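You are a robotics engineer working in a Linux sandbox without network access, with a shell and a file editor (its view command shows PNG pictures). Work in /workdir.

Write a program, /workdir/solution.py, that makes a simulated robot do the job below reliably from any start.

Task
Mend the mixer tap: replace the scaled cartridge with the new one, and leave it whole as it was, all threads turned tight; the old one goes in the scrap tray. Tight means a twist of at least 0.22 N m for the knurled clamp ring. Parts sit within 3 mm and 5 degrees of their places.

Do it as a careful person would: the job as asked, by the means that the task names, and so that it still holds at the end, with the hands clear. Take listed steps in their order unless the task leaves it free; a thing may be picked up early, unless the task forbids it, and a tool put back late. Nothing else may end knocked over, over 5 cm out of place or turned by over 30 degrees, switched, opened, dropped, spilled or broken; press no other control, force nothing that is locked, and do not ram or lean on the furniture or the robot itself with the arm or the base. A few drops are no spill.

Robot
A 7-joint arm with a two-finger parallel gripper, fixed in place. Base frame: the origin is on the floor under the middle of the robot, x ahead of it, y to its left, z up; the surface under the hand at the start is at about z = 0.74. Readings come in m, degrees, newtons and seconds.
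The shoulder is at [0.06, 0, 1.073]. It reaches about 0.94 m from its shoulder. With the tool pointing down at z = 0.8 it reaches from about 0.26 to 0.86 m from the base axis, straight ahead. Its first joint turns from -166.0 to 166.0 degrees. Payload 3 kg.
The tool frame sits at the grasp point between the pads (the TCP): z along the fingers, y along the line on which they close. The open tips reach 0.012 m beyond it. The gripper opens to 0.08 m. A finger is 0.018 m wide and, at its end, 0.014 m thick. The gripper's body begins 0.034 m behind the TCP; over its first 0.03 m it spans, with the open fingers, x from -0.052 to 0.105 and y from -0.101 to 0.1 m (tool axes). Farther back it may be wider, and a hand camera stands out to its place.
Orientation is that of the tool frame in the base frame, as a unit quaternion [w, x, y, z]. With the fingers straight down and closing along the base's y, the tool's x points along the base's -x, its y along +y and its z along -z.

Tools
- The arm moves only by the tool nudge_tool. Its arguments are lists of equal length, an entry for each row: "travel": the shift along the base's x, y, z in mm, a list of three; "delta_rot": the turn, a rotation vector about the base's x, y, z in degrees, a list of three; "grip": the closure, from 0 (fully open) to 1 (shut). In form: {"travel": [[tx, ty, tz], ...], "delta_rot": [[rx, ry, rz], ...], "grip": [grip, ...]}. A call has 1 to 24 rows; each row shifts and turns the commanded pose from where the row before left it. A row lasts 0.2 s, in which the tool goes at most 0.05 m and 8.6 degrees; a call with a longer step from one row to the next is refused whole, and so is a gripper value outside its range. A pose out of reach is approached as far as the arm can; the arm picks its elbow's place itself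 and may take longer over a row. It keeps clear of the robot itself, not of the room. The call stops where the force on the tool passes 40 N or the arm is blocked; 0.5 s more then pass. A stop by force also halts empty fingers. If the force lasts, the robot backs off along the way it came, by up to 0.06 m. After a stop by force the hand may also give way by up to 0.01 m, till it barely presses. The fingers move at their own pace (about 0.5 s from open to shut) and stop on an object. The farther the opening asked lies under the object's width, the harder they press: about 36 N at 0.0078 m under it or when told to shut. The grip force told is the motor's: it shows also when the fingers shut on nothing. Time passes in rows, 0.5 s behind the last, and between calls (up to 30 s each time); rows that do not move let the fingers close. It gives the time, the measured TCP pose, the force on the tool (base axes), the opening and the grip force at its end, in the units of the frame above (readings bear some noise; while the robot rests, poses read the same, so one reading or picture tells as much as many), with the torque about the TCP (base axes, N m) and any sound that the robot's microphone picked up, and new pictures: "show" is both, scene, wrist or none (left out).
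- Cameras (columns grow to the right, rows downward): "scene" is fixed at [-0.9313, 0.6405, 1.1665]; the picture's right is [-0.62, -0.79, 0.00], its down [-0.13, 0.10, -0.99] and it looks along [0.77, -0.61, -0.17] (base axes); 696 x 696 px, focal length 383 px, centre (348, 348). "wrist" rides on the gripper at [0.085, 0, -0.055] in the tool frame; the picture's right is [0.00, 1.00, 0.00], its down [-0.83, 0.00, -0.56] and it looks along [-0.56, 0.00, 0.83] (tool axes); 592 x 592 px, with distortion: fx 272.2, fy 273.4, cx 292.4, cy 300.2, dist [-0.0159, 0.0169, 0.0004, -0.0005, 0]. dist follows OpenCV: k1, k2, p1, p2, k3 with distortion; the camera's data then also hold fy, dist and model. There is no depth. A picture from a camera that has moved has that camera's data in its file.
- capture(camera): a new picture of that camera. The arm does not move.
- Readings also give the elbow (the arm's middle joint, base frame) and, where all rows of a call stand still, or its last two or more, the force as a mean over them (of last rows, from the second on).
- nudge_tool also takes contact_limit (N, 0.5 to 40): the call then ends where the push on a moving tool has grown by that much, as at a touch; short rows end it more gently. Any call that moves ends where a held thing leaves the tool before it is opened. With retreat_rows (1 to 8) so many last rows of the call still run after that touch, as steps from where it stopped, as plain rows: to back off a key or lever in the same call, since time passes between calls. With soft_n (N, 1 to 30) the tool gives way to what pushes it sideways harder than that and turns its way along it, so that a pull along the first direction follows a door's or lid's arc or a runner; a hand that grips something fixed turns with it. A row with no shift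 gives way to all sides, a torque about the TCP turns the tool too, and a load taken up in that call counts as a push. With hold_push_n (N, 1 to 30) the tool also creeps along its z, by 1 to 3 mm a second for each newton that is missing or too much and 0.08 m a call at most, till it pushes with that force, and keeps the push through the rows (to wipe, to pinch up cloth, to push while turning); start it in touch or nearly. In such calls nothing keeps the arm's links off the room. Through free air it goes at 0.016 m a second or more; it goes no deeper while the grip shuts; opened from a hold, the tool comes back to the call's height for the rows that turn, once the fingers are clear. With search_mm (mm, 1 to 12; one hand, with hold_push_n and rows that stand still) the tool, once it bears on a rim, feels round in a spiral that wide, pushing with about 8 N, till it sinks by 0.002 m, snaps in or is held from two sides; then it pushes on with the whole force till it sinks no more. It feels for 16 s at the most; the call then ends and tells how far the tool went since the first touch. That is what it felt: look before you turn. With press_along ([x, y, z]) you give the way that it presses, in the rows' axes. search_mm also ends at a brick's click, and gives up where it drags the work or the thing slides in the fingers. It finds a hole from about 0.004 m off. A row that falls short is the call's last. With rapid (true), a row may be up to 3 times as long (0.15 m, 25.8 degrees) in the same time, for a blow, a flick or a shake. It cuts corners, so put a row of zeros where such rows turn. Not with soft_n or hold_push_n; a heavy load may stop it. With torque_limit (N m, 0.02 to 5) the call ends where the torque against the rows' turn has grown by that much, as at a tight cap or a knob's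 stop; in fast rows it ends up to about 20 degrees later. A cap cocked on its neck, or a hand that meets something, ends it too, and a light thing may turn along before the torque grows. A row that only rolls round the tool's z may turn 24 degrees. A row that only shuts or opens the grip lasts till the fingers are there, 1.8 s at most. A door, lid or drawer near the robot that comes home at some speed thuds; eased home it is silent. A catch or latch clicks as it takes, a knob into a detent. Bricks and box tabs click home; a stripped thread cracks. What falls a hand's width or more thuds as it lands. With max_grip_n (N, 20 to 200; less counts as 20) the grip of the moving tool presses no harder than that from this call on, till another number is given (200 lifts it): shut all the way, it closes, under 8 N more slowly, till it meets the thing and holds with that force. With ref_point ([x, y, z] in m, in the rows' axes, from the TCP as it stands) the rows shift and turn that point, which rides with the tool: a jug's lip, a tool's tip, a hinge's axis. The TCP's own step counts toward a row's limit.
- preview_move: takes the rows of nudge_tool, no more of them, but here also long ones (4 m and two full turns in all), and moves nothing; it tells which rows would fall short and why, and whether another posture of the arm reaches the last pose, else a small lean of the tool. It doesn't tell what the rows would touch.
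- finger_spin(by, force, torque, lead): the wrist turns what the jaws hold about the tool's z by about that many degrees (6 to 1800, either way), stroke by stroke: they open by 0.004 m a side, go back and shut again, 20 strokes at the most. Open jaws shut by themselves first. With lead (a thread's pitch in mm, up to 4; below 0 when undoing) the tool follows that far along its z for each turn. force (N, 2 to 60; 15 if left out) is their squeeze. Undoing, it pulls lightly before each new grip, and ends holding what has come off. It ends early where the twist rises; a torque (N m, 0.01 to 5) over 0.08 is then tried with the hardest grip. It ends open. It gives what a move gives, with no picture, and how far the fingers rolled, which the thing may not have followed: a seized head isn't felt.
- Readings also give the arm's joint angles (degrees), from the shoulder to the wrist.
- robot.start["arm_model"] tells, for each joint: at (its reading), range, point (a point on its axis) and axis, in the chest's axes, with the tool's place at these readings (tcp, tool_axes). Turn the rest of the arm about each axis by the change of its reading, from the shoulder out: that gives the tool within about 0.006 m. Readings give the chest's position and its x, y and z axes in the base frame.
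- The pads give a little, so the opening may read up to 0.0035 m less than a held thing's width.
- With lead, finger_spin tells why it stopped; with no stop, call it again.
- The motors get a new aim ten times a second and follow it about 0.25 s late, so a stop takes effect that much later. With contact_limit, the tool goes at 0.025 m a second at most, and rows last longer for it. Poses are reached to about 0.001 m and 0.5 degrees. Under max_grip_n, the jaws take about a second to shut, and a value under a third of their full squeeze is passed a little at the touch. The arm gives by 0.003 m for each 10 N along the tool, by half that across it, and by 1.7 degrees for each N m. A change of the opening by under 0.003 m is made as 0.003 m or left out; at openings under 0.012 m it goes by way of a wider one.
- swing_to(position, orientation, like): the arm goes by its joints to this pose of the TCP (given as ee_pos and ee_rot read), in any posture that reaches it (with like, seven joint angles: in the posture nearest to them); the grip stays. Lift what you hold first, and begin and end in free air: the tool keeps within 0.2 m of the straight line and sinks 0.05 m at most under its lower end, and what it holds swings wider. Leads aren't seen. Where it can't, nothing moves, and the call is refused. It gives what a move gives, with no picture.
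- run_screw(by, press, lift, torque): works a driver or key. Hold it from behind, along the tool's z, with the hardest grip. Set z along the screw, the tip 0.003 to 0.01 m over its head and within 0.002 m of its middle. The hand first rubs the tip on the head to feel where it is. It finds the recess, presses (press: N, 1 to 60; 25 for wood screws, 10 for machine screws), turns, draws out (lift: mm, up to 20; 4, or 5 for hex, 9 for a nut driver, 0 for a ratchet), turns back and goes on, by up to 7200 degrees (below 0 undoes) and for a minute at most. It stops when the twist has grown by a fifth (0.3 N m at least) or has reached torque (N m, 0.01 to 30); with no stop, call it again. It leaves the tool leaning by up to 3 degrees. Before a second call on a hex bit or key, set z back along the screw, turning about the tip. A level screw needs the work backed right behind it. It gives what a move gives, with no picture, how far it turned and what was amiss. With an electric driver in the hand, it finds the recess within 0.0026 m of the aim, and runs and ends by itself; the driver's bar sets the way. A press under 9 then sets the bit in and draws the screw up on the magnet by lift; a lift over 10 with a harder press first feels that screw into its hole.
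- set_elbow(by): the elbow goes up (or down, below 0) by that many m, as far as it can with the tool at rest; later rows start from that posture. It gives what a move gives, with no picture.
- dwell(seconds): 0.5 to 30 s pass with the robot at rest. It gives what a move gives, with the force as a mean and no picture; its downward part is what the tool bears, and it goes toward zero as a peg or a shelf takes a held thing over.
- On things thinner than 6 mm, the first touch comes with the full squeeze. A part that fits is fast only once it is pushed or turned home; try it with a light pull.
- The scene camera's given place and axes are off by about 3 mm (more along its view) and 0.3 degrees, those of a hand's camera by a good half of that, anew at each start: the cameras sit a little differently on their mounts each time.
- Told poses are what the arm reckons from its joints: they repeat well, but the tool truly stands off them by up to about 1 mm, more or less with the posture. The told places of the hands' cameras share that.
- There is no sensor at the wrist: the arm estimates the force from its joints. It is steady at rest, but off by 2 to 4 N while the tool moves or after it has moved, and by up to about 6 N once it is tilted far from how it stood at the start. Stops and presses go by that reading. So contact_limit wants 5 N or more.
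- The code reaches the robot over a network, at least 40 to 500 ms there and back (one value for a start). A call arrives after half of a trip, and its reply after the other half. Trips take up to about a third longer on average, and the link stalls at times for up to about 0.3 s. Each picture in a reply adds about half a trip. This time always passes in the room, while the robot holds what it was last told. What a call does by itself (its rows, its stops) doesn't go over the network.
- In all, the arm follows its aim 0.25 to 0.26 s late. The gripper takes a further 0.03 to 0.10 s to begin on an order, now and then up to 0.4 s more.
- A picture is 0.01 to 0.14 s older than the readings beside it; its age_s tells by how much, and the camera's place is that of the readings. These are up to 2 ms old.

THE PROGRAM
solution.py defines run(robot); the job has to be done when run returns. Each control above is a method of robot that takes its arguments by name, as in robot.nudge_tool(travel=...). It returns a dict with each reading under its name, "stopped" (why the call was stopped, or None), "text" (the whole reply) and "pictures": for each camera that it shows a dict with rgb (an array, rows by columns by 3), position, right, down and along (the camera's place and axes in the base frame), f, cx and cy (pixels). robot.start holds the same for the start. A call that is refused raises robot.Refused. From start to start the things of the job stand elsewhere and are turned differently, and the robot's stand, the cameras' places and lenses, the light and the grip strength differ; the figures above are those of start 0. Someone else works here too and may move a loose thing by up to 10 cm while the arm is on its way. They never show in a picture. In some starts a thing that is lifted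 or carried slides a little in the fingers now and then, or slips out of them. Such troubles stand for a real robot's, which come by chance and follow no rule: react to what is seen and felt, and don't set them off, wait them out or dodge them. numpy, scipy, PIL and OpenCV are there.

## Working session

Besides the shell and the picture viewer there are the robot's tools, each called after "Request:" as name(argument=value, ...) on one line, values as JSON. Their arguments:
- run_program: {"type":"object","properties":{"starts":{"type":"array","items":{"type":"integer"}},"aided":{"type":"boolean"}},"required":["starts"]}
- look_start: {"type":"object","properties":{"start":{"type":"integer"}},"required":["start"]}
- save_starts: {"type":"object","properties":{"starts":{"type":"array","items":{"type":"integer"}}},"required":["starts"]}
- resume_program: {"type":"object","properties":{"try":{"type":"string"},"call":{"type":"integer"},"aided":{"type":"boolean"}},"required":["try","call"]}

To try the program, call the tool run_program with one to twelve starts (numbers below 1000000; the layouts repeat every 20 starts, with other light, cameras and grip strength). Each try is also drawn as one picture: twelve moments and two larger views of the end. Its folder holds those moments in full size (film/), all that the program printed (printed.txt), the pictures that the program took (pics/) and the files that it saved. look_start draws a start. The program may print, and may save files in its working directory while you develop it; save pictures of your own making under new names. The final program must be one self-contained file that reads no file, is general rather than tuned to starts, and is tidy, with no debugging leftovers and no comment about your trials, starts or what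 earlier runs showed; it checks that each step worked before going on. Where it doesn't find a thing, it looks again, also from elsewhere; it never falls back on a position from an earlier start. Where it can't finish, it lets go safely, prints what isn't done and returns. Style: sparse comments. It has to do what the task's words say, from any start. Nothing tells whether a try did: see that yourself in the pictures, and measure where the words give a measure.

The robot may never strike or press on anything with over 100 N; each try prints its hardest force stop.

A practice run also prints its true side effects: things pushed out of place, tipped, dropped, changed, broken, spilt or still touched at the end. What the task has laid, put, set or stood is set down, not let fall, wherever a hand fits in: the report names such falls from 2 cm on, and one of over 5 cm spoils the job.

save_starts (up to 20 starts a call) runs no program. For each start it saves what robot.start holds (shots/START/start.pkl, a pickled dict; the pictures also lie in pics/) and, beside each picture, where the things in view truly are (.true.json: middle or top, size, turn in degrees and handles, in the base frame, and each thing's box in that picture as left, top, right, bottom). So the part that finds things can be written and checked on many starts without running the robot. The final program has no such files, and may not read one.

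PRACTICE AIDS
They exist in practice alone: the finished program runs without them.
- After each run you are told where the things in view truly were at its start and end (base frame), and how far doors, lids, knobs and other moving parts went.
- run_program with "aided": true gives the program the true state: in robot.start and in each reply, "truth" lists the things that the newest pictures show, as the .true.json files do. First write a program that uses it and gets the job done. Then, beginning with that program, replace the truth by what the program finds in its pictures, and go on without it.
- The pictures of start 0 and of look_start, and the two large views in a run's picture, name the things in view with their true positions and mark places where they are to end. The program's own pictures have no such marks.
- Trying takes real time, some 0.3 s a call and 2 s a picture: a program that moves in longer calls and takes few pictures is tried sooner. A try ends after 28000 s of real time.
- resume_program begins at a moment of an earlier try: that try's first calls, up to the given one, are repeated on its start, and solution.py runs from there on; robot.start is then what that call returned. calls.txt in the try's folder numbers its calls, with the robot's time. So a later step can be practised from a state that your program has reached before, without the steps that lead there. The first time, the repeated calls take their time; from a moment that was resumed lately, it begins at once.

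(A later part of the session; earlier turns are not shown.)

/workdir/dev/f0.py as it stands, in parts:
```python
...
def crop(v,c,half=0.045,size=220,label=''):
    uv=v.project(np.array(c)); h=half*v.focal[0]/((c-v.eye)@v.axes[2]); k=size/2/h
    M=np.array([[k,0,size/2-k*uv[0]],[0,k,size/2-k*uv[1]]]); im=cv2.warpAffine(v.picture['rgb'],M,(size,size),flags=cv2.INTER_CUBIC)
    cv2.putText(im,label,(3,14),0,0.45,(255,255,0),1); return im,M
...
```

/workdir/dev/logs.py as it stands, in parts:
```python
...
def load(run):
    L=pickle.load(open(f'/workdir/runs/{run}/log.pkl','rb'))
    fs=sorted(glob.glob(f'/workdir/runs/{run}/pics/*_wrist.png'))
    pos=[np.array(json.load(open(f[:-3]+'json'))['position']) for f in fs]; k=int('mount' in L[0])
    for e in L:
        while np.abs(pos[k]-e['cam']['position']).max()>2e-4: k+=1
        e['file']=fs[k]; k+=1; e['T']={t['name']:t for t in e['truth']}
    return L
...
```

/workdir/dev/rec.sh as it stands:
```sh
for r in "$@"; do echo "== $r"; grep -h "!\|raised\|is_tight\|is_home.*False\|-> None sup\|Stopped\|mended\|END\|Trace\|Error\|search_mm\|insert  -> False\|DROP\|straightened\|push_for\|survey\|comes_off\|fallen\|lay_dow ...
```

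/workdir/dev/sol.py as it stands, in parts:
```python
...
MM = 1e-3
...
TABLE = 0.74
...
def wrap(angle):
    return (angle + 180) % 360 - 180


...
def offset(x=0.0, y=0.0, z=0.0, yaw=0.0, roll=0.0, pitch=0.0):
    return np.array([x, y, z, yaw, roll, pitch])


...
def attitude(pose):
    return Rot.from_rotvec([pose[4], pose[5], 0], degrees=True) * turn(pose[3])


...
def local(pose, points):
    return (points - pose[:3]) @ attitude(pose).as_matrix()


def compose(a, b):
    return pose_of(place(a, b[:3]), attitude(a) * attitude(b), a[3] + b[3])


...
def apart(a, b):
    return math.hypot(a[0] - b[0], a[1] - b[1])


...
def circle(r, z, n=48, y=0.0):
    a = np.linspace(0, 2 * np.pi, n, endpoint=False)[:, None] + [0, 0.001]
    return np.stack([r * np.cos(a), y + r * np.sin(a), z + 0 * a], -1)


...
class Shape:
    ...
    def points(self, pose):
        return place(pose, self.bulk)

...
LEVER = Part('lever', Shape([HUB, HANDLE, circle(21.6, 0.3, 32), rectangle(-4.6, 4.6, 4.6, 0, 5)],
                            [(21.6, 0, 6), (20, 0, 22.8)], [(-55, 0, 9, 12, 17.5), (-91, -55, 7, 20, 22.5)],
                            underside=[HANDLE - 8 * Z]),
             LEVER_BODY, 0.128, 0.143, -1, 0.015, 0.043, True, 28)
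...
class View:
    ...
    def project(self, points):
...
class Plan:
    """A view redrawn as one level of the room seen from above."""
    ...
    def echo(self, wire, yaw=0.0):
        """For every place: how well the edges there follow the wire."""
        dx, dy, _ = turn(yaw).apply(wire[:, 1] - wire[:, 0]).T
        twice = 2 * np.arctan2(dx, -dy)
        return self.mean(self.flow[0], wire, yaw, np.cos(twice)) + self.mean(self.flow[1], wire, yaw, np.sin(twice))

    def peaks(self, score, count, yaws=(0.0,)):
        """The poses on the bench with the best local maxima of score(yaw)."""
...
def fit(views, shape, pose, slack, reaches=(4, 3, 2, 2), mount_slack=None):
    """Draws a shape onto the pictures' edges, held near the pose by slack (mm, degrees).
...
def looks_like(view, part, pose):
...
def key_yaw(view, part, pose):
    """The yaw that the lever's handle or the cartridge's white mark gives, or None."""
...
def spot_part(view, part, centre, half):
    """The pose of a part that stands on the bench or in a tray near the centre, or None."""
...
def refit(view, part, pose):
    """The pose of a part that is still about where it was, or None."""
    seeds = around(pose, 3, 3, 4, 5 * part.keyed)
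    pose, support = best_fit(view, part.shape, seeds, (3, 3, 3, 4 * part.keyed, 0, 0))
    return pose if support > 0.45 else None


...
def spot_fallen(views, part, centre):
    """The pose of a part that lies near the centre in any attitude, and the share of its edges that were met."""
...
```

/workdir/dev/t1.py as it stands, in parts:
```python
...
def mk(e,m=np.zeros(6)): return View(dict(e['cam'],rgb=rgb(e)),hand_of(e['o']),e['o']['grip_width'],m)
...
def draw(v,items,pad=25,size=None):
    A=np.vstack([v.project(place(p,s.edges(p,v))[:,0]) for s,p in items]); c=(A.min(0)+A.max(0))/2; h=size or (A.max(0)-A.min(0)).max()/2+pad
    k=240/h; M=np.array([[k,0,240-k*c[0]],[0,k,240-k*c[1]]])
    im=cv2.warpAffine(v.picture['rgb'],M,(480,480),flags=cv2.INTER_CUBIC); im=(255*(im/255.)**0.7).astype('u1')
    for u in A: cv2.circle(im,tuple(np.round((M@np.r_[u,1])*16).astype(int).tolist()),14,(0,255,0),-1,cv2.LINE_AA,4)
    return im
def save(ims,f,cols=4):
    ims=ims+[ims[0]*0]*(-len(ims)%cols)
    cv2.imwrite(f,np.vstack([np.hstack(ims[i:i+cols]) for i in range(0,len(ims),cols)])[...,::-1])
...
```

```bash
cd /workdir; sh dev/rec.sh 024_start21 024_start22 024_start23 024_start24 024_start25 024_start30 024_start32 024_start33 024_start35 | grep -v "comes_off\|torque against" | cut -c1-170; grep -h follow runs/024_start22/printed.txt; tail -5 runs/023_start26/printed.txt | cut -c1-300; ls runs/023_start26
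```

```text
== 024_start21
 395.2   ! stopped in row 17: the torque grew by the amount asked; the commanded  None  [285.0 685.7 861.5 y74.6 0.3 -0.0] [0.3, -1.2, -2.5]
 402.9   is_tight  -> True [0.67, 0.73, 0.53, 0.43, 0.17, 0.21, 0.02, 0.85]
 464.3   spot_part lever [460.4 525.7 741.1 y90.0 0.0 0.0] 0.1400 -> None sup 0.28 #69
 484.2    survey lever at [-158 -176   12] -> [-158 -177   12] lean 0 sup 0.73 #73 TRUE [-192 -176   14] tilt 0
The tap is mended.
END t=554 pics=82
== 024_start22
 406.1   ! stopped in row 19: the torque grew by the amount asked; the commanded  None  [615.4 355.5 861.9 y3.6 -0.1 -0.0] [2.2, 1.6, -0.4]
 413.8   is_tight  -> True [0.64, 0.51, 0.37, 0.13, 0.06, 0.02, 0.54, 0.58]
The tap is mended.
END t=526 pics=80
== 024_start23
 234.0   ! stopped in row 2: the held thing left the tool; the commanded pose is  None  [433.7 374.1 829.7 y205.7 -0.1 -0.0] [1.5, -1.3, -1.7]
 234.0  pick raised Lost() w 0.0
 243.6  on_tap new cartridge -> None sup 0.22 #40 tap [651.9 247.5 740.1 y44.7 0.0 0.0]
 260.7   survey new cartridge at [-65 243  38] -> [-67 246  38] lean 1 sup 0.69 #44 TRUE [-66 248  38] tilt 0
 321.7   press 10 4 search_mm=3 -> None F [-3.1, -14.4, 11.3] [1.3 0.4 70.6 y-358.9 -0.3 0.6]
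 418.8   ! stopped in row 18: the torque grew by the amount asked; the commanded  None  [652.1 247.6 861.3 y-2.7 -0.0 -0.0] [-1.5, -0.4, -0.3]
 425.0   is_tight  -> True [0.76, 0.5, 0.37, 0.18, 0.0, 0.52, 0.76, 0.64]
The tap is mended.
END t=519 pics=84
== 024_start24
 403.1   is_tight  -> False [0.18, -0.22, 0.33, 0.48, 0.31, 0.31, 0.19, -0.05]
 412.0   ! stopped in row 2: the torque grew by the amount asked; the commanded p None  [337.2 536.7 861.4 y231.3 0.4 -0.2] [0.3, 0.6, 0.7]
 419.3   is_tight  -> True [0.32, 0.42, 0.25, -0.02, 0.1, 0.63, 0.36, 0.37]
The tap is mended.
END t=521 pics=79
== 024_start25
 352.3   ! stopped in row 13: the torque grew by the amount asked; the commanded  None  [212.4 -616.5 862.0 y-15.2 -0.1 0.1] [-0.4, 0.3, -0.1]
 358.4   is_tight  -> False [0.1, 0.09, 0.06, 0.12, 0.03, -0.11, 0.15, 0.31]
 365.8   ! stopped in row 2: the torque grew by the amount asked; the commanded p None  [212.5 -615.7 860.6 y126.1 0.1 0.2] [0.9, 1.6, -1.1]
 371.9   is_tight  -> True [0.36, 0.28, 0.05, 0.62, 0.86, 0.72, 0.47, 0.39]
The tap is mended.
END t=457 pics=74
== 024_start30
 200.9   ! stopped in row 22: the torque grew by the amount asked; the commanded  None  [652.7 178.2 866.9 y175.6 -0.2 0.1] [1.5, -2.2, 0.9]
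 333.2   ! stopped in row 4: it sank and bears again, or is held from two sides;  None  [651.4 176.9 862.5 y46.1 1.2 -1.7] [-0.2, 0.8, 0.8]
 333.2   press 10 4 search_mm=3 -> None F [-0.2, 0.8, 0.8] [1.5 -0.4 70.0 y-359.2 0.2 -0.1]
 396.1   ! stopped in row 4: it sank and bears again, or is held from two sides;  None  [653.0 179.3 866.8 y45.0 -0.7 1.2] [1.1, -1.3, 3.3]
 396.1   press 10 4 search_mm=3 -> None F [1.1, -1.3, 3.3] [0.2 0.1 105.1 y-0.2 0.4 -0.1]
 466.4   ! stopped in row 16: the torque grew by the amount asked; the commanded  None  [652.7 178.6 861.2 y9.2 -0.1 -0.6] [0.0, 2.0, 1.5]
 474.4   is_tight  -> True [0.28, 0.19, 0.22, 0.01, 0.07, 0.45, 0.52, 0.31]
The tap is mended.
END t=579 pics=84
== 024_start32
 205.6   ! stopped in row 2: the held thing left the tool; the commanded pose is  None  [722.8 249.3 917.8 y45.2 0.0 -0.1] [-0.8, 0.8, -1.0]
 205.6  take_off raised Lost() w 0.0
 381.6   ! stopped in row 16: the torque grew by the amount asked; the commanded  None  [722.9 249.0 861.4 y11.9 0.1 -0.1] [-4.0, -0.2, 1.3]
 388.2   is_tight  -> True [0.26, 0.38, 0.12, 0.6, 0.77, 0.83, 0.46, 0.47]
 436.7   ! stopped in row 4: it sank and bears again, or is held from two sides;  None  [723.6 249.3 863.5 y42.6 -1.4 -0.5] [-0.3, -0.1, 0.3]
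 436.7   press 10 4 search_mm=3 -> None F [-0.3, -0.1, 0.3] [1.1 -0.5 108.6 y-2.0 -1.5 0.5]
 455.3   refit lever [486.7 260.8 740.7 y5.6 0.0 0.0] -> None sup 0.44 #75
The tap is mended.
END t=499 pics=83
== 024_start33
  85.2   ! stopped in row 1: the held thing left the tool; the commanded pose is  None  [616.2 285.2 917.7 y44.9 0.3 -0.0] [-0.5, 0.2, -0.8]
  85.2  take_off raised Lost() w 0.0
 252.9   ! stopped in row 14: the held thing left the tool; the commanded pose is thud  [547.2 325.4 903.2 y50.6 0.7 0.1] [-0.5, 0.2, 0.2]
 252.9   align raised Lost() w 0.0
 252.9  insert raised Lost() w 0.0
 257.9  on_tap new cartridge -> None sup 0.21 #43 tap [616.4 285.1 740.2 y44.8 0.0 0.0]
 275.1   survey new cartridge at [-83 332  35] -> False sup 0.00 #47 TRUE [-23 105  34] tilt 0
 307.2   survey new cartridge at [-25 110  15] -> [-21 105  34] lean 1 sup 0.71 #53 TRUE [-23 105  34] tilt 0
 360.2   ! stopped in row 4: it sank and bears again, or is held from two sides;  None  [616.7 285.3 861.7 y86.8 2.1 0.4] [0.0, -0.3, 1.5]
 360.2   press 10 4 search_mm=3 -> None F [0.0, -0.3, 1.5] [2.1 1.4 69.0 y0.8 -0.0 0.8]
 459.7   is_tight  -> False [-0.18, -0.14, -0.23, -0.13, -0.03, -0.02, -0.17, -0.18]
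 470.4   ! stopped in row 14: the torque grew by the amount asked; the commanded  None  [616.5 284.7 861.6 y32.9 -0.0 0.1] [-0.5, -0.7, 0.0]
 476.8   is_tight  -> True [-0.04, -0.12, 0.28, 0.5, 0.33, 0.43, 0.37, 0.15]
The tap is mended.
END t=567 pics=95
== 024_start35
 369.4   ! stopped in row 19: the torque grew by the amount asked; the commanded  None  [615.4 284.9 861.0 y-21.4 -0.1 0.1] [1.7, -0.1, -0.3]
 375.9   is_tight  -> True [0.43, 0.19, 0.39, 0.13, 0.14, -0.04, 0.47, 0.46]
The tap is mended.
END t=472 pics=76
  62.0   follow 186 177 175 175 161 138 129 119 109 105 90 80 71 61 52 52 far 227 turn -60
  93.9   follow 178 175 175 175 155 133 123 114 105 96 87 78 69 60 51 51 far 227 turn 0
 195.3   follow 186 181 180 180 170 160 155 150 145 139 134 129 124 119 113 108 103 98 92 87 82 77 72 66 61 56 56 far 326 turn -170
 225.9   follow 187 187 187 187 187 187 187 187 187 187 far 261 turn -34
 230.7   follow 187 168 148 128 108 89 89 far 0 turn 0
 263.9   follow 91 97 103 109 115 121 127 133 139 145 151 157 179 179 179 181 187 187 far 229 turn 111
 310.1   follow 56 64 71 78 85 93 100 107 114 122 129 136 143 151 158 165 180 180 187 187 far 329 turn -5
 437.7   follow 49 59 69 79 89 98 108 118 128 138 154 173 173 177 187 187 far 227 turn 4
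 486.1   follow 50 60 70 79 89 104 114 124 128 138 160 174 174 177 187 187 far 227 turn 60
1136.6  is_home lever -> True 
The tap is mended.
1136.6 withdraw 
END t=1140 pics=145
                                                                                                                                                                                                                                                                                                            
calls.txt
film
film.png
log.pkl
pics
printed.txt
solution.py
```

```bash
cd /workdir; for s in 23 26 27 31; do echo == $s; grep -h "DROP\|^ *[0-9.]* \(install\|remove\)\|on_tap.*#\|retrieve\| pick " runs/023_start$s/printed.txt | awk '/DROP/{n=4} n>0{print; n--} /install|remove/{print}' | uniq | cut -c1-130; done
```

```text
== 23
  39.2 remove lever
  55.5   DROP lever
  61.5  on_tap lever -> None sup 0.18 #15 tap [651.9 247.7 740.1 y44.8 0.0 0.0]
  61.5  retrieve lever
  83.7 remove shroud
 116.5   DROP shroud
 124.4  on_tap shroud -> None sup 0.32 #25 tap [651.9 247.4 740.1 y44.9 0.0 0.0]
 124.4  retrieve shroud
 201.2 remove clamp ring
 286.8   DROP clamp ring
 296.4  on_tap clamp ring -> [0.0 -0.0 4.3 y0.0 0.1 0.1] sup 0.78 #46 tap [651.8 247.5 740.1 y44.9 0.0 0.0]
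 302.4   on_tap clamp ring -> [0.5 0.4 4.6 y0.0 -0.5 0.1] sup 0.68 #47 tap [651.7 247.7 740.1 y44.9 0.0 0.0]
 328.6 remove old cartridge
 356.5 install new cartridge
 374.8   DROP new cartridge
 374.8  pick raised Lost() w 0.0799
 381.4  on_tap new cartridge -> None sup 0.28 #59 tap [649.6 246.2 740.1 y56.0 0.0 0.0]
 381.4  retrieve new cartridge
 549.5 install clamp ring
 656.4 install shroud
 694.2 install lever
 708.4   DROP lever
 708.4  pick raised Lost() w 0.0799
 711.5  on_tap lever -> None sup 0.17 #110 tap [649.9 246.3 740.1 y56.4 0.0 0.0]
 711.5  retrieve lever
== 26
  51.2 remove lever
  71.0   DROP lever
  79.5  on_tap lever -> None sup 0.23 #15 tap [685.8 143.5 740.4 y44.7 0.0 0.0]
  79.5  retrieve lever
 182.3 remove shroud
 231.4 remove clamp ring
 331.7   DROP clamp ring
 343.1  on_tap clamp ring -> None sup 0.41 #41 tap [686.1 143.8 740.4 y44.8 0.0 0.0]
 343.1  retrieve clamp ring
 436.3 remove old cartridge
 475.7 install new cartridge
 502.2   DROP new cartridge
 502.2  pick raised Lost() w 0.0799
 510.4  on_tap new cartridge -> None sup 0.28 #62 tap [685.9 143.4 740.4 y44.8 0.0 0.0]
 510.4  retrieve new cartridge
 735.4 install clamp ring
 753.6   DROP clamp ring
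 753.6  pick raised Lost() w 0.0797
 759.5  on_tap clamp ring -> None sup 0.36 #92 tap [685.8 143.5 740.4 y44.8 0.0 0.0]
 759.5  retrieve clamp ring
 915.9 install shroud
 938.9   DROP shroud
 938.9  pick raised Lost() w 0.0797
 943.7  on_tap shroud -> None sup 0.30 #113 tap [685.3 142.9 740.4 y44.4 0.0 0.0]
 943.7  retrieve shroud
1067.8 install lever
== 27
  48.9 remove lever
  81.8 remove shroud
 102.4   DROP shroud
 111.8  on_tap shroud -> [-0.2 -0.5 1.1 y0.0 0.1 -0.1] sup 0.72 #20 tap [617.0 284.8 740.4 y45.0 0.0 0.0]
 135.6 remove clamp ring
 145.7  on_tap clamp ring -> [-0.0 0.1 -0.1 y0.0 0.0 0.2] sup 0.77 #25 tap [616.8 284.9 740.4 y45.0 0.0 0.0]
 249.5 remove old cartridge
 286.6 install new cartridge
 345.6 install clamp ring
 369.2   DROP clamp ring
 369.2  pick raised Lost() w 0.0799
 374.0  on_tap clamp ring -> None sup 0.38 #51 tap [617.2 284.6 740.4 y44.9 0.0 0.0]
 374.0  retrieve clamp ring
 572.9 install shroud
 621.0 install lever
 644.6   DROP lever
 644.6  pick raised Lost() w 0.0799
 648.7  on_tap lever -> None sup 0.12 #87 tap [617.4 284.8 740.4 y44.8 0.0 0.0]
 648.7  retrieve lever
== 31
  63.9 remove lever
  93.5 remove shroud
 125.1 remove clamp ring
 227.0 remove old cartridge
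 241.7   DROP old cartridge
 245.6  on_tap old cartridge -> None sup 0.42 #37 tap [652.1 178.3 740.2 y45.0 0.0 0.0]
 245.6  retrieve old cartridge
 352.9  pick old cartridge
 403.0 install new cartridge
 454.6 install clamp ring
 572.5 install shroud
 619.2 install lever
 637.4   DROP lever
 637.4  pick raised Lost() w 0.0799
 641.6  on_tap lever -> None sup 0.14 #97 tap [652.2 178.4 740.2 y45.0 0.0 0.0]
 641.6  retrieve lever
```

```bash
cd /workdir; sed -n '/install lever/,$p' runs/024_start28/printed.txt | cut -c1-200;  sed -n '/install lever/,$p' runs/024_start34/printed.txt | cut -c1-200; grep -h "on_tap" runs/024_start34/printed.txt | cut -c1-150; sed -n '/install lever/,$p' runs/024_start21/printed.txt | cut -c1-200 | head -20
```

```text
 444.5 install lever
 444.5  pick lever
 448.6   spot_part lever [415.6 188.1 740.3 y45.6 0.0 0.0] 0.1400 -> [415.3 188.1 741.5 y45.5 0.0 0.0] sup 0.26 #66
 448.6   grasp_for view lever -> [415.3 188.1 756.5 y45.5 0.0 0.0] 
 453.1   refit lever [415.3 188.1 741.5 y45.5 0.0 0.0] -> [415.3 188.3 740.3 y45.6 0.0 0.0] sup 0.80 #67
 457.2   refit lever [415.3 188.3 740.3 y45.6 0.0 0.0] -> [415.3 188.1 740.3 y45.6 0.0 0.0] sup 0.77 #68
 459.2   shut_on 0.0430 -> None w 0.0433 gf 26.7
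 461.4   measure_held view -> None [-0.2 -0.0 -15.2 y-0.2 -0.2 0.4]sup 0.75 #69 w 0.0433
 461.4  insert  strict=True
 461.4   follow 50 60 70 79 89 99 109 119 128 138 160 174 174 177 187 187 far 238 turn -1
 466.1   measure_held view -> None [-0.3 -0.2 -15.1 y-0.0 0.2 0.7]sup 0.83 #70 w 0.0433
 469.4   measure_held view -> None [-0.4 -0.3 -15.1 y-0.0 0.1 0.8]sup 0.78 #71 w 0.0433
 472.5   measure_held view -> None [0.7 -0.5 -15.9 y-0.0 -0.2 -3.2]sup 0.74 #72 w 0.0433
 475.7   measure_held view -> None [0.9 -0.4 -15.5 y0.1 -0.2 -3.6]sup 0.78 #73 w 0.0433
 478.9   measure_held view -> None [1.1 -0.1 -15.2 y0.1 -0.2 -3.7]sup 0.77 #74 w 0.0433
 478.9   align True -> True miss [0.1 0.1 0.3 y0.1 0.1 0.1]
 482.6   press 7 14 soft_n=5 -> None F [-2.8, -0.7, 5.6] [0.8 -0.1 129.0 y0.1 -0.0 0.1]
 482.6  insert  -> True 
 486.5  ! None snap  [652.9 179.2 883.1 y45.1 -2.3 2.3] [-5.2, -0.7, 26.4]
 486.5  press 28 16 soft_n=5 -> None F [-5.2, -0.7, 26.4] [1.3 0.0 127.5 y0.2 -0.2 -0.5]
 489.3  press 2 10 soft_n=3 -> None F [0.5, 1.9, 0.8] [1.2 0.0 127.5 y0.2 -0.1 -0.2]
 493.9  on_tap lever -> [0.2 0.1 -0.1 y-1.8 0.0 -0.1] sup 0.71 #75 tap [652.1 178.2 740.3 y44.9 0.0 0.0]
 493.9  is_home lever -> True 
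The tap is mended.
 493.9 withdraw 
END t=497 pics=75
                                                                                                                                                                                                        
 459.8 install lever
 459.8  pick lever
 463.0   spot_part lever [468.5 207.8 739.6 y45.1 0.0 0.0] 0.1400 -> [468.6 207.9 739.5 y44.7 0.0 0.0] sup 0.20 #83
 463.0   grasp_for view lever -> [468.6 207.9 754.5 y44.7 0.0 0.0] 
 467.0   refit lever [468.6 207.9 739.5 y44.7 0.0 0.0] -> [468.6 208.0 739.6 y45.0 0.0 0.0] sup 0.82 #84
 470.9   refit lever [468.6 208.0 739.9 y45.0 0.0 0.0] -> [468.8 207.7 739.8 y44.8 0.0 0.0] sup 0.80 #85
 472.5   shut_on 0.0430 -> None w 0.0435 gf 30.0
 474.3   measure_held view -> None [-0.9 0.3 -15.3 y0.4 0.5 0.2]sup 0.83 #86 w 0.0435
 474.3  insert  strict=True
 474.3   follow 50 60 71 82 92 103 113 124 134 159 174 174 176 187 187 far 219 turn -3
 478.4   measure_held view -> None [-1.1 0.3 -15.7 y0.6 0.4 0.4]sup 0.79 #87 w 0.0435
 481.1   measure_held view -> None [-1.3 0.2 -15.2 y0.6 0.5 0.4]sup 0.80 #88 w 0.0435
 483.8   measure_held view -> None [-0.9 0.1 -15.5 y0.5 0.4 0.4]sup 0.82 #89 w 0.0435
 483.8   align True -> True miss [-0.1 -0.1 -0.4 y0.3 -0.1 -0.3]
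 487.3   press 7 14 soft_n=5 -> None F [-3.2, 0.0, 5.6] [0.1 -0.7 128.7 y0.3 -0.2 -0.2]
 487.3  insert  -> True 
 491.1  ! None snap  [687.5 211.3 883.0 y42.2 0.4 -1.4] [-5.7, -0.4, 27.2]
 491.1  press 28 16 soft_n=5 -> None F [-5.7, -0.4, 27.2] [0.6 -0.2 127.5 y0.2 -0.2 -0.9]
 493.7  press 2 10 soft_n=3 -> None F [1.0, 1.8, 0.0] [0.5 -0.2 127.5 y0.2 -0.3 -0.8]
 497.2  on_tap lever -> [0.1 -0.1 -0.2 y0.4 0.0 -0.0] sup 0.80 #90 tap [686.6 210.7 739.9 y42.6 0.0 0.0]
 497.2  is_home lever -> True 
The tap is mended.
 497.2 withdraw 
END t=500 pics=90
                                                                                                                                                                                                        
  47.1  on_tap lever -> [0.1 -0.0 -0.1 y0.3 -0.0 -0.1] sup 0.78 #13 tap [686.9 213.4 739.9 y44.8 0.0 0.0]
  60.9  on_tap lever -> [0.0 0.0 -0.1 y0.5 -0.0 0.0] sup 0.78 #15 tap [687.0 212.8 739.9 y44.8 0.0 0.0]
  88.2  on_tap shroud -> [-0.0 -0.1 -0.3 y0.0 0.1 0.1] sup 0.68 #20 tap [687.1 213.2 739.9 y44.9 0.0 0.0]
 115.3  on_tap clamp ring -> [0.0 -0.0 -0.1 y0.0 0.1 0.1] sup 0.82 #25 tap [687.1 213.4 739.9 y45.0 0.0 0.0]
 121.6   on_tap clamp ring -> [0.4 0.5 -0.1 y0.0 -0.4 0.2] sup 0.73 #26 tap [687.2 212.7 739.9 y45.0 0.0 0.0]
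 134.0   on_tap clamp ring -> [0.3 0.4 1.1 y0.0 -0.5 0.3] sup 0.66 #27 tap [686.9 212.9 739.9 y45.0 0.0 0.0]
 146.1   on_tap clamp ring -> [0.4 0.6 2.5 y0.0 -0.5 0.2] sup 0.70 #28 tap [686.9 212.9 739.9 y44.9 0.0 0.0]
 160.7   on_tap clamp ring -> [0.3 0.6 3.5 y0.0 -0.5 0.2] sup 0.68 #29 tap [686.9 212.9 739.9 y44.9 0.0 0.0]
 174.8   on_tap clamp ring -> [0.3 0.6 4.9 y0.0 -0.6 0.2] sup 0.73 #30 tap [687.0 213.1 739.9 y44.8 0.0 0.0]
 205.5  on_tap old cartridge -> [-0.3 0.1 0.6 y0.8 0.0 -0.2] sup 0.57 #34 tap [687.2 213.0 739.9 y44.9 0.0 0.0]
 220.4  on_tap old cartridge -> None sup 0.23 #36 tap [687.2 213.1 739.9 y44.8 0.0 0.0]
 301.8  on_tap new cartridge -> [-0.3 0.0 -0.3 y2.0 -0.1 -0.2] sup 0.67 #54 tap [687.1 213.2 739.9 y44.8 0.0 0.0]
 351.6   on_tap clamp ring -> [0.6 0.1 3.7 y0.0 0.1 0.6] sup 0.67 #68 tap [686.3 211.8 739.9 y44.9 0.0 0.0]
 363.3   on_tap clamp ring -> [-0.0 0.2 2.6 y0.0 -0.1 -0.1] sup 0.65 #69 tap [686.0 212.0 739.9 y44.7 0.0 0.0]
 376.4   on_tap clamp ring -> [0.7 0.1 2.1 y0.0 0.0 0.7] sup 0.67 #70 tap [686.1 211.7 739.9 y44.8 0.0 0.0]
 388.1   on_tap clamp ring -> [0.4 0.2 0.7 y0.0 -0.0 0.5] sup 0.61 #71 tap [686.2 212.1 739.9 y44.8 0.0 0.0]
 400.3   on_tap clamp ring -> [-0.0 0.2 -0.5 y0.0 -0.1 -0.1] sup 0.63 #72 tap [686.0 212.0 739.9 y44.8 0.0 0.0]
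 419.9  on_tap clamp ring -> [0.4 -0.1 -0.7 y0.0 0.1 0.2] sup 0.83 #73 tap [686.5 210.9 739.9 y42.6 0.0 0.0]
 459.8  on_tap shroud -> [-0.2 -0.2 -0.1 y0.0 0.1 0.0] sup 0.72 #82 tap [686.6 210.8 739.9 y42.6 0.0 0.0]
 497.2  on_tap lever -> [0.1 -0.1 -0.2 y0.4 0.0 -0.0] sup 0.80 #90 tap [686.6 210.7 739.9 y42.6 0.0 0.0]
 460.0 install lever
 460.0  pick lever
 464.3   spot_part lever [460.4 525.7 741.1 y90.0 0.0 0.0] 0.1400 -> None sup 0.28 #69
 464.3   retrieve lever
 484.2    survey lever at [-158 -176   12] -> [-158 -177   12] lean 0 sup 0.73 #73 TRUE [-192 -176   14] tilt 0
 484.2   retrieve  -> True 
 507.3   spot_part lever [460.7 525.6 740.6 y90.0 0.0 0.0] 0.1400 -> [460.4 526.1 740.0 y90.6 0.0 0.0] sup 0.40 #74
 507.3   grasp_for view lever -> [460.4 526.1 755.0 y90.6 0.0 0.0] 
 511.7   refit lever [460.4 526.1 740.0 y90.6 0.0 0.0] -> [460.2 525.6 741.2 y90.0 0.0 0.0] sup 0.79 #75
 516.4   refit lever [460.2 525.6 741.2 y90.0 0.0 0.0] -> [460.4 525.6 740.9 y90.0 0.0 0.0] sup 0.82 #76
 518.5   shut_on 0.0430 -> None w 0.0432 gf 42.1
 520.7   measure_held view -> None [-0.1 -0.6 -15.4 y-1.0 -0.4 -0.2]sup 0.81 #77 w 0.0432
 520.7  insert  strict=True
 520.7   follow 51 60 70 80 90 99 109 119 129 138 160 175 175 177 187 187 far 238 turn 0
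 525.4   measure_held view -> None [0.1 -0.1 -15.2 y-0.7 -0.1 0.4]sup 0.77 #78 w 0.0432
 528.8   measure_held view -> None [-0.2 -0.2 -15.3 y-0.8 -0.1 0.5]sup 0.74 #79 w 0.0432
 532.1   measure_held view -> None [-0.5 -0.2 -15.4 y-0.8 -0.2 0.4]sup 0.73 #80 w 0.0432
 535.5   measure_held view -> None [0.2 -0.3 -15.3 y-1.0 -0.3 0.1]sup 0.75 #81 w 0.0432
 535.5   align True -> True miss [-0.0 -0.0 0.2 y-0.7 -0.1 -0.2]
 539.3   press 7 14 soft_n=5 -> None F [-0.7, -4.5, 5.2] [0.6 -0.3 129.3 y-0.7 0.0 0.1]
```

```bash
cd /workdir/dev; cat > g7.py <<'EOF'
from f0 import *
for s in (20,21,22,23,24,25,28,30,32,33,34,35):
    L=load(f'024_start{s}'); e=L[-1]; v=mk(e,e['mount']); tap=e['tap']; seat=compose(tap,offset(z=LEVER.seat))
    res=[fit([v],LEVER.shape,compose(seat,offset(yaw=y)),(0.5,0.5,2,3,.4,.4)) for y in (-4,0,4)]
    t=e['T'].get('mixer lever'); b=e['T'].get('mixer tap body')
    new=[x['T']['new cartridge']['yaw'] for x in L if 'new cartridge' in x['T'] and apart(x['T']['new cartridge']['centre'],tap)<0.01 and x['T']['new cartridge']['centre'][2]<0.847]
    print(s,'tap %.1f'%tap[3],['%.1f %.2f'%(wrap(p[3]-tap[3]),q) for p,q in res],t and (t['yaw'],t['tilt'],np.round(local(tap,np.array(t['centre']))*1000,1)),b and b['yaw'],'new',new[::3])
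    if s==28:
        print([ (x['T']['mixer lever']['yaw']) for x in L[-8:] if 'mixer lever' in x['T']])
        save([draw(v,[(LEVER.shape,p)]) for p,q in res],'/tmp/a.png',3)
EOF
OMP_NUM_THREADS=1 python3 g7.py
```

```text
20 tap 45.3 ['-4.0 0.64', '0.2 0.73', '3.1 0.69'] (-44.0, 0, array([-35. ,   0.2, 142.8])) -45.0 new [-46.0, -46.0, -46.0, -46.0, -46.0, -46.0, -46.0, -46.0, -46.0, -46.0, -46.0]
21 tap 89.6 ['-2.6 0.68', '-0.3 0.83', '3.7 0.64'] (-1.0, 0, array([-33.6,   0.4, 142.3])) 0.0 new [0.0, 0.0, 0.0, 0.0, 0.0, -1.0, -1.0, -1.0, -1.0, -1.0, -1.0, -1.0, -1.0]
22 tap 44.0 ['-4.5 0.68', '0.2 0.81', '2.2 0.71'] (-46.0, 0, array([-34.8,  -0.3, 142.6])) -46.0 new [-44.0, -44.0, -44.0, -44.0, -44.0, -44.0, -46.0, -46.0, -46.0, -46.0, -46.0, -46.0, -46.0]
23 tap 44.5 ['-4.4 0.64', '0.2 0.79', '4.4 0.63'] (-45.0, 0, array([-34.5,   1. , 142.9])) -45.0 new [-43.0, -43.0, -43.0, -43.0, -43.0, -44.0, -44.0, -44.0, -44.0, -44.0, -44.0]
24 tap 89.3 ['-4.1 0.63', '-0.1 0.79', '1.8 0.67'] (-1.0, 0, array([-34.5,   1.3, 142.7])) -1.0 new [0.0, 0.0, 0.0, 0.0, 0.0, -1.0, -1.0, -1.0, -1.0, -1.0, -1.0]
25 tap 315.1 ['-2.4 0.66', '0.1 0.81', '3.2 0.64'] (-135.0, 0, array([-34.2,   0.9, 142.9])) -135.0 new [-136.0, -136.0, -136.0, -135.0, -135.0, -136.0, -136.0, -136.0, -136.0, -136.0, -136.0]
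28 tap 44.9 ['-3.5 0.82', '0.0 0.62', '4.2 0.62'] (-49.0, 0, array([-35.1,   2. , 142.7])) -45.0 new [-45.0, -45.0, -45.0, -45.0, -45.0, -45.0, -45.0, -45.0, -45.0, -45.0, -45.0]
[-45.0, -44.0, -45.0, -45.0, -45.0, -45.0, -45.0, -49.0]
30 tap 45.1 ['-3.8 0.61', '-0.2 0.75', '3.5 0.61'] (-45.0, 0, array([-36. ,   0.6, 142.7])) -45.0 new [-44.0, -44.0, -44.0, -44.0, -44.0, -44.0, -44.0, -44.0, -44.0, -44.0, -44.0, -44.0]
32 tap 44.9 ['-2.4 0.67', '0.0 0.79', '4.0 0.62'] (-45.0, 0, array([-35.3,  -0. , 142.9])) -45.0 new [-45.0, -45.0, -45.0, -45.0, -45.0, -45.0, -45.0, -45.0, -45.0, -45.0, -45.0, -45.0, -45.0]
33 tap 44.4 ['-3.5 0.59', '0.6 0.74', '4.4 0.55'] (-45.0, 0, array([-35.1,  -0.8, 142.8])) -46.0 new [-44.0, -44.0, -44.0, -44.0, -44.0, -44.0, -44.0, -44.0, -44.0, -44.0, -44.0]
34 tap 42.6 ['-3.8 0.64', '0.4 0.80', '2.2 0.64'] (-47.0, 0, array([-34.8,  -0.2, 143.1])) -47.0 new [-45.0, -45.0, -45.0, -45.0, -45.0, -45.0, -45.0, -47.0, -47.0, -47.0, -47.0, -47.0, -47.0]
35 tap 44.5 ['-2.1 0.70', '-0.2 0.83', '1.6 0.70'] (-46.0, 0, array([-34.6,   0.7, 143.6])) -46.0 new [-46.0, -46.0, -46.0, -46.0, -46.0, -47.0, -47.0, -47.0, -47.0, -47.0, -47.0]
```

```bash
cd /workdir/dev; cat > g8.py <<'EOF'
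from f4 import *
L=load('024_start20'); ims=[]
for n in (49,130):
    es=L[n-4:n]; c=np.array([e['T'][NAME['lever']]['centre'] for e in es if NAME['lever'] in e['T']][0])
    views=[mk(e,e['mount']) for e in es]
    q,s=spot_fallen(views,LEVER,c); print(q,s,attitude(q).as_matrix())
    for v in views:
        im,M=crop(v,c,0.065,480)
        for u in v.project(LEVER.shape.points(q)): cv2.circle(im,tuple(np.round((M@np.r_[u,1])*16).astype(int).tolist()),12,(0,255,0),-1,cv2.LINE_AA,4)
        ims.append(im)
save(ims,'/tmp/a.png',4)
e=load('024_start21')[68]; v=mk(e,e['mount']); p=e['loose']['lever']
print(spot_part(v,LEVER,p,0.14), looks_like(v,LEVER,p), key_yaw(v,LEVER,p), refit(v,LEVER,p))
plan = Plan(v, p, 0.14, TABLE + 23 * MM, MM); score = plan.echo(circle(20, 0, 90))
for k in plan.peaks(lambda yaw: score, 5): print(np.round((k-p)[:2]*1000), key_yaw(v,LEVER,k))
cv2.imwrite('/tmp/b.png',crop(v,p[:3],0.12,600)[0][...,::-1])
EOF
OMP_NUM_THREADS=1 python3 g8.py
```

```text
[  0.61   0.07   0.76 208.93 -80.75 -35.4 ] 0.5473318602005823 [[-0.91  0.1  -0.4 ]
 [-0.4   0.01  0.92]
 [ 0.09  1.    0.03]]
[  0.48   0.22   0.76 239.97  32.53  83.91] 0.5305674099719109 [[-0.36 -0.06  0.93]
 [-0.92 -0.14 -0.36]
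 [ 0.15 -0.99  0.  ]]
None True None [ 0.46  0.53  0.74 91.06  0.    0.  ]
[0. 0.] None
[10.  4.] None
[ 36. 125.] None
[ 38. 138.] None
[-118.  112.] 258.0
```

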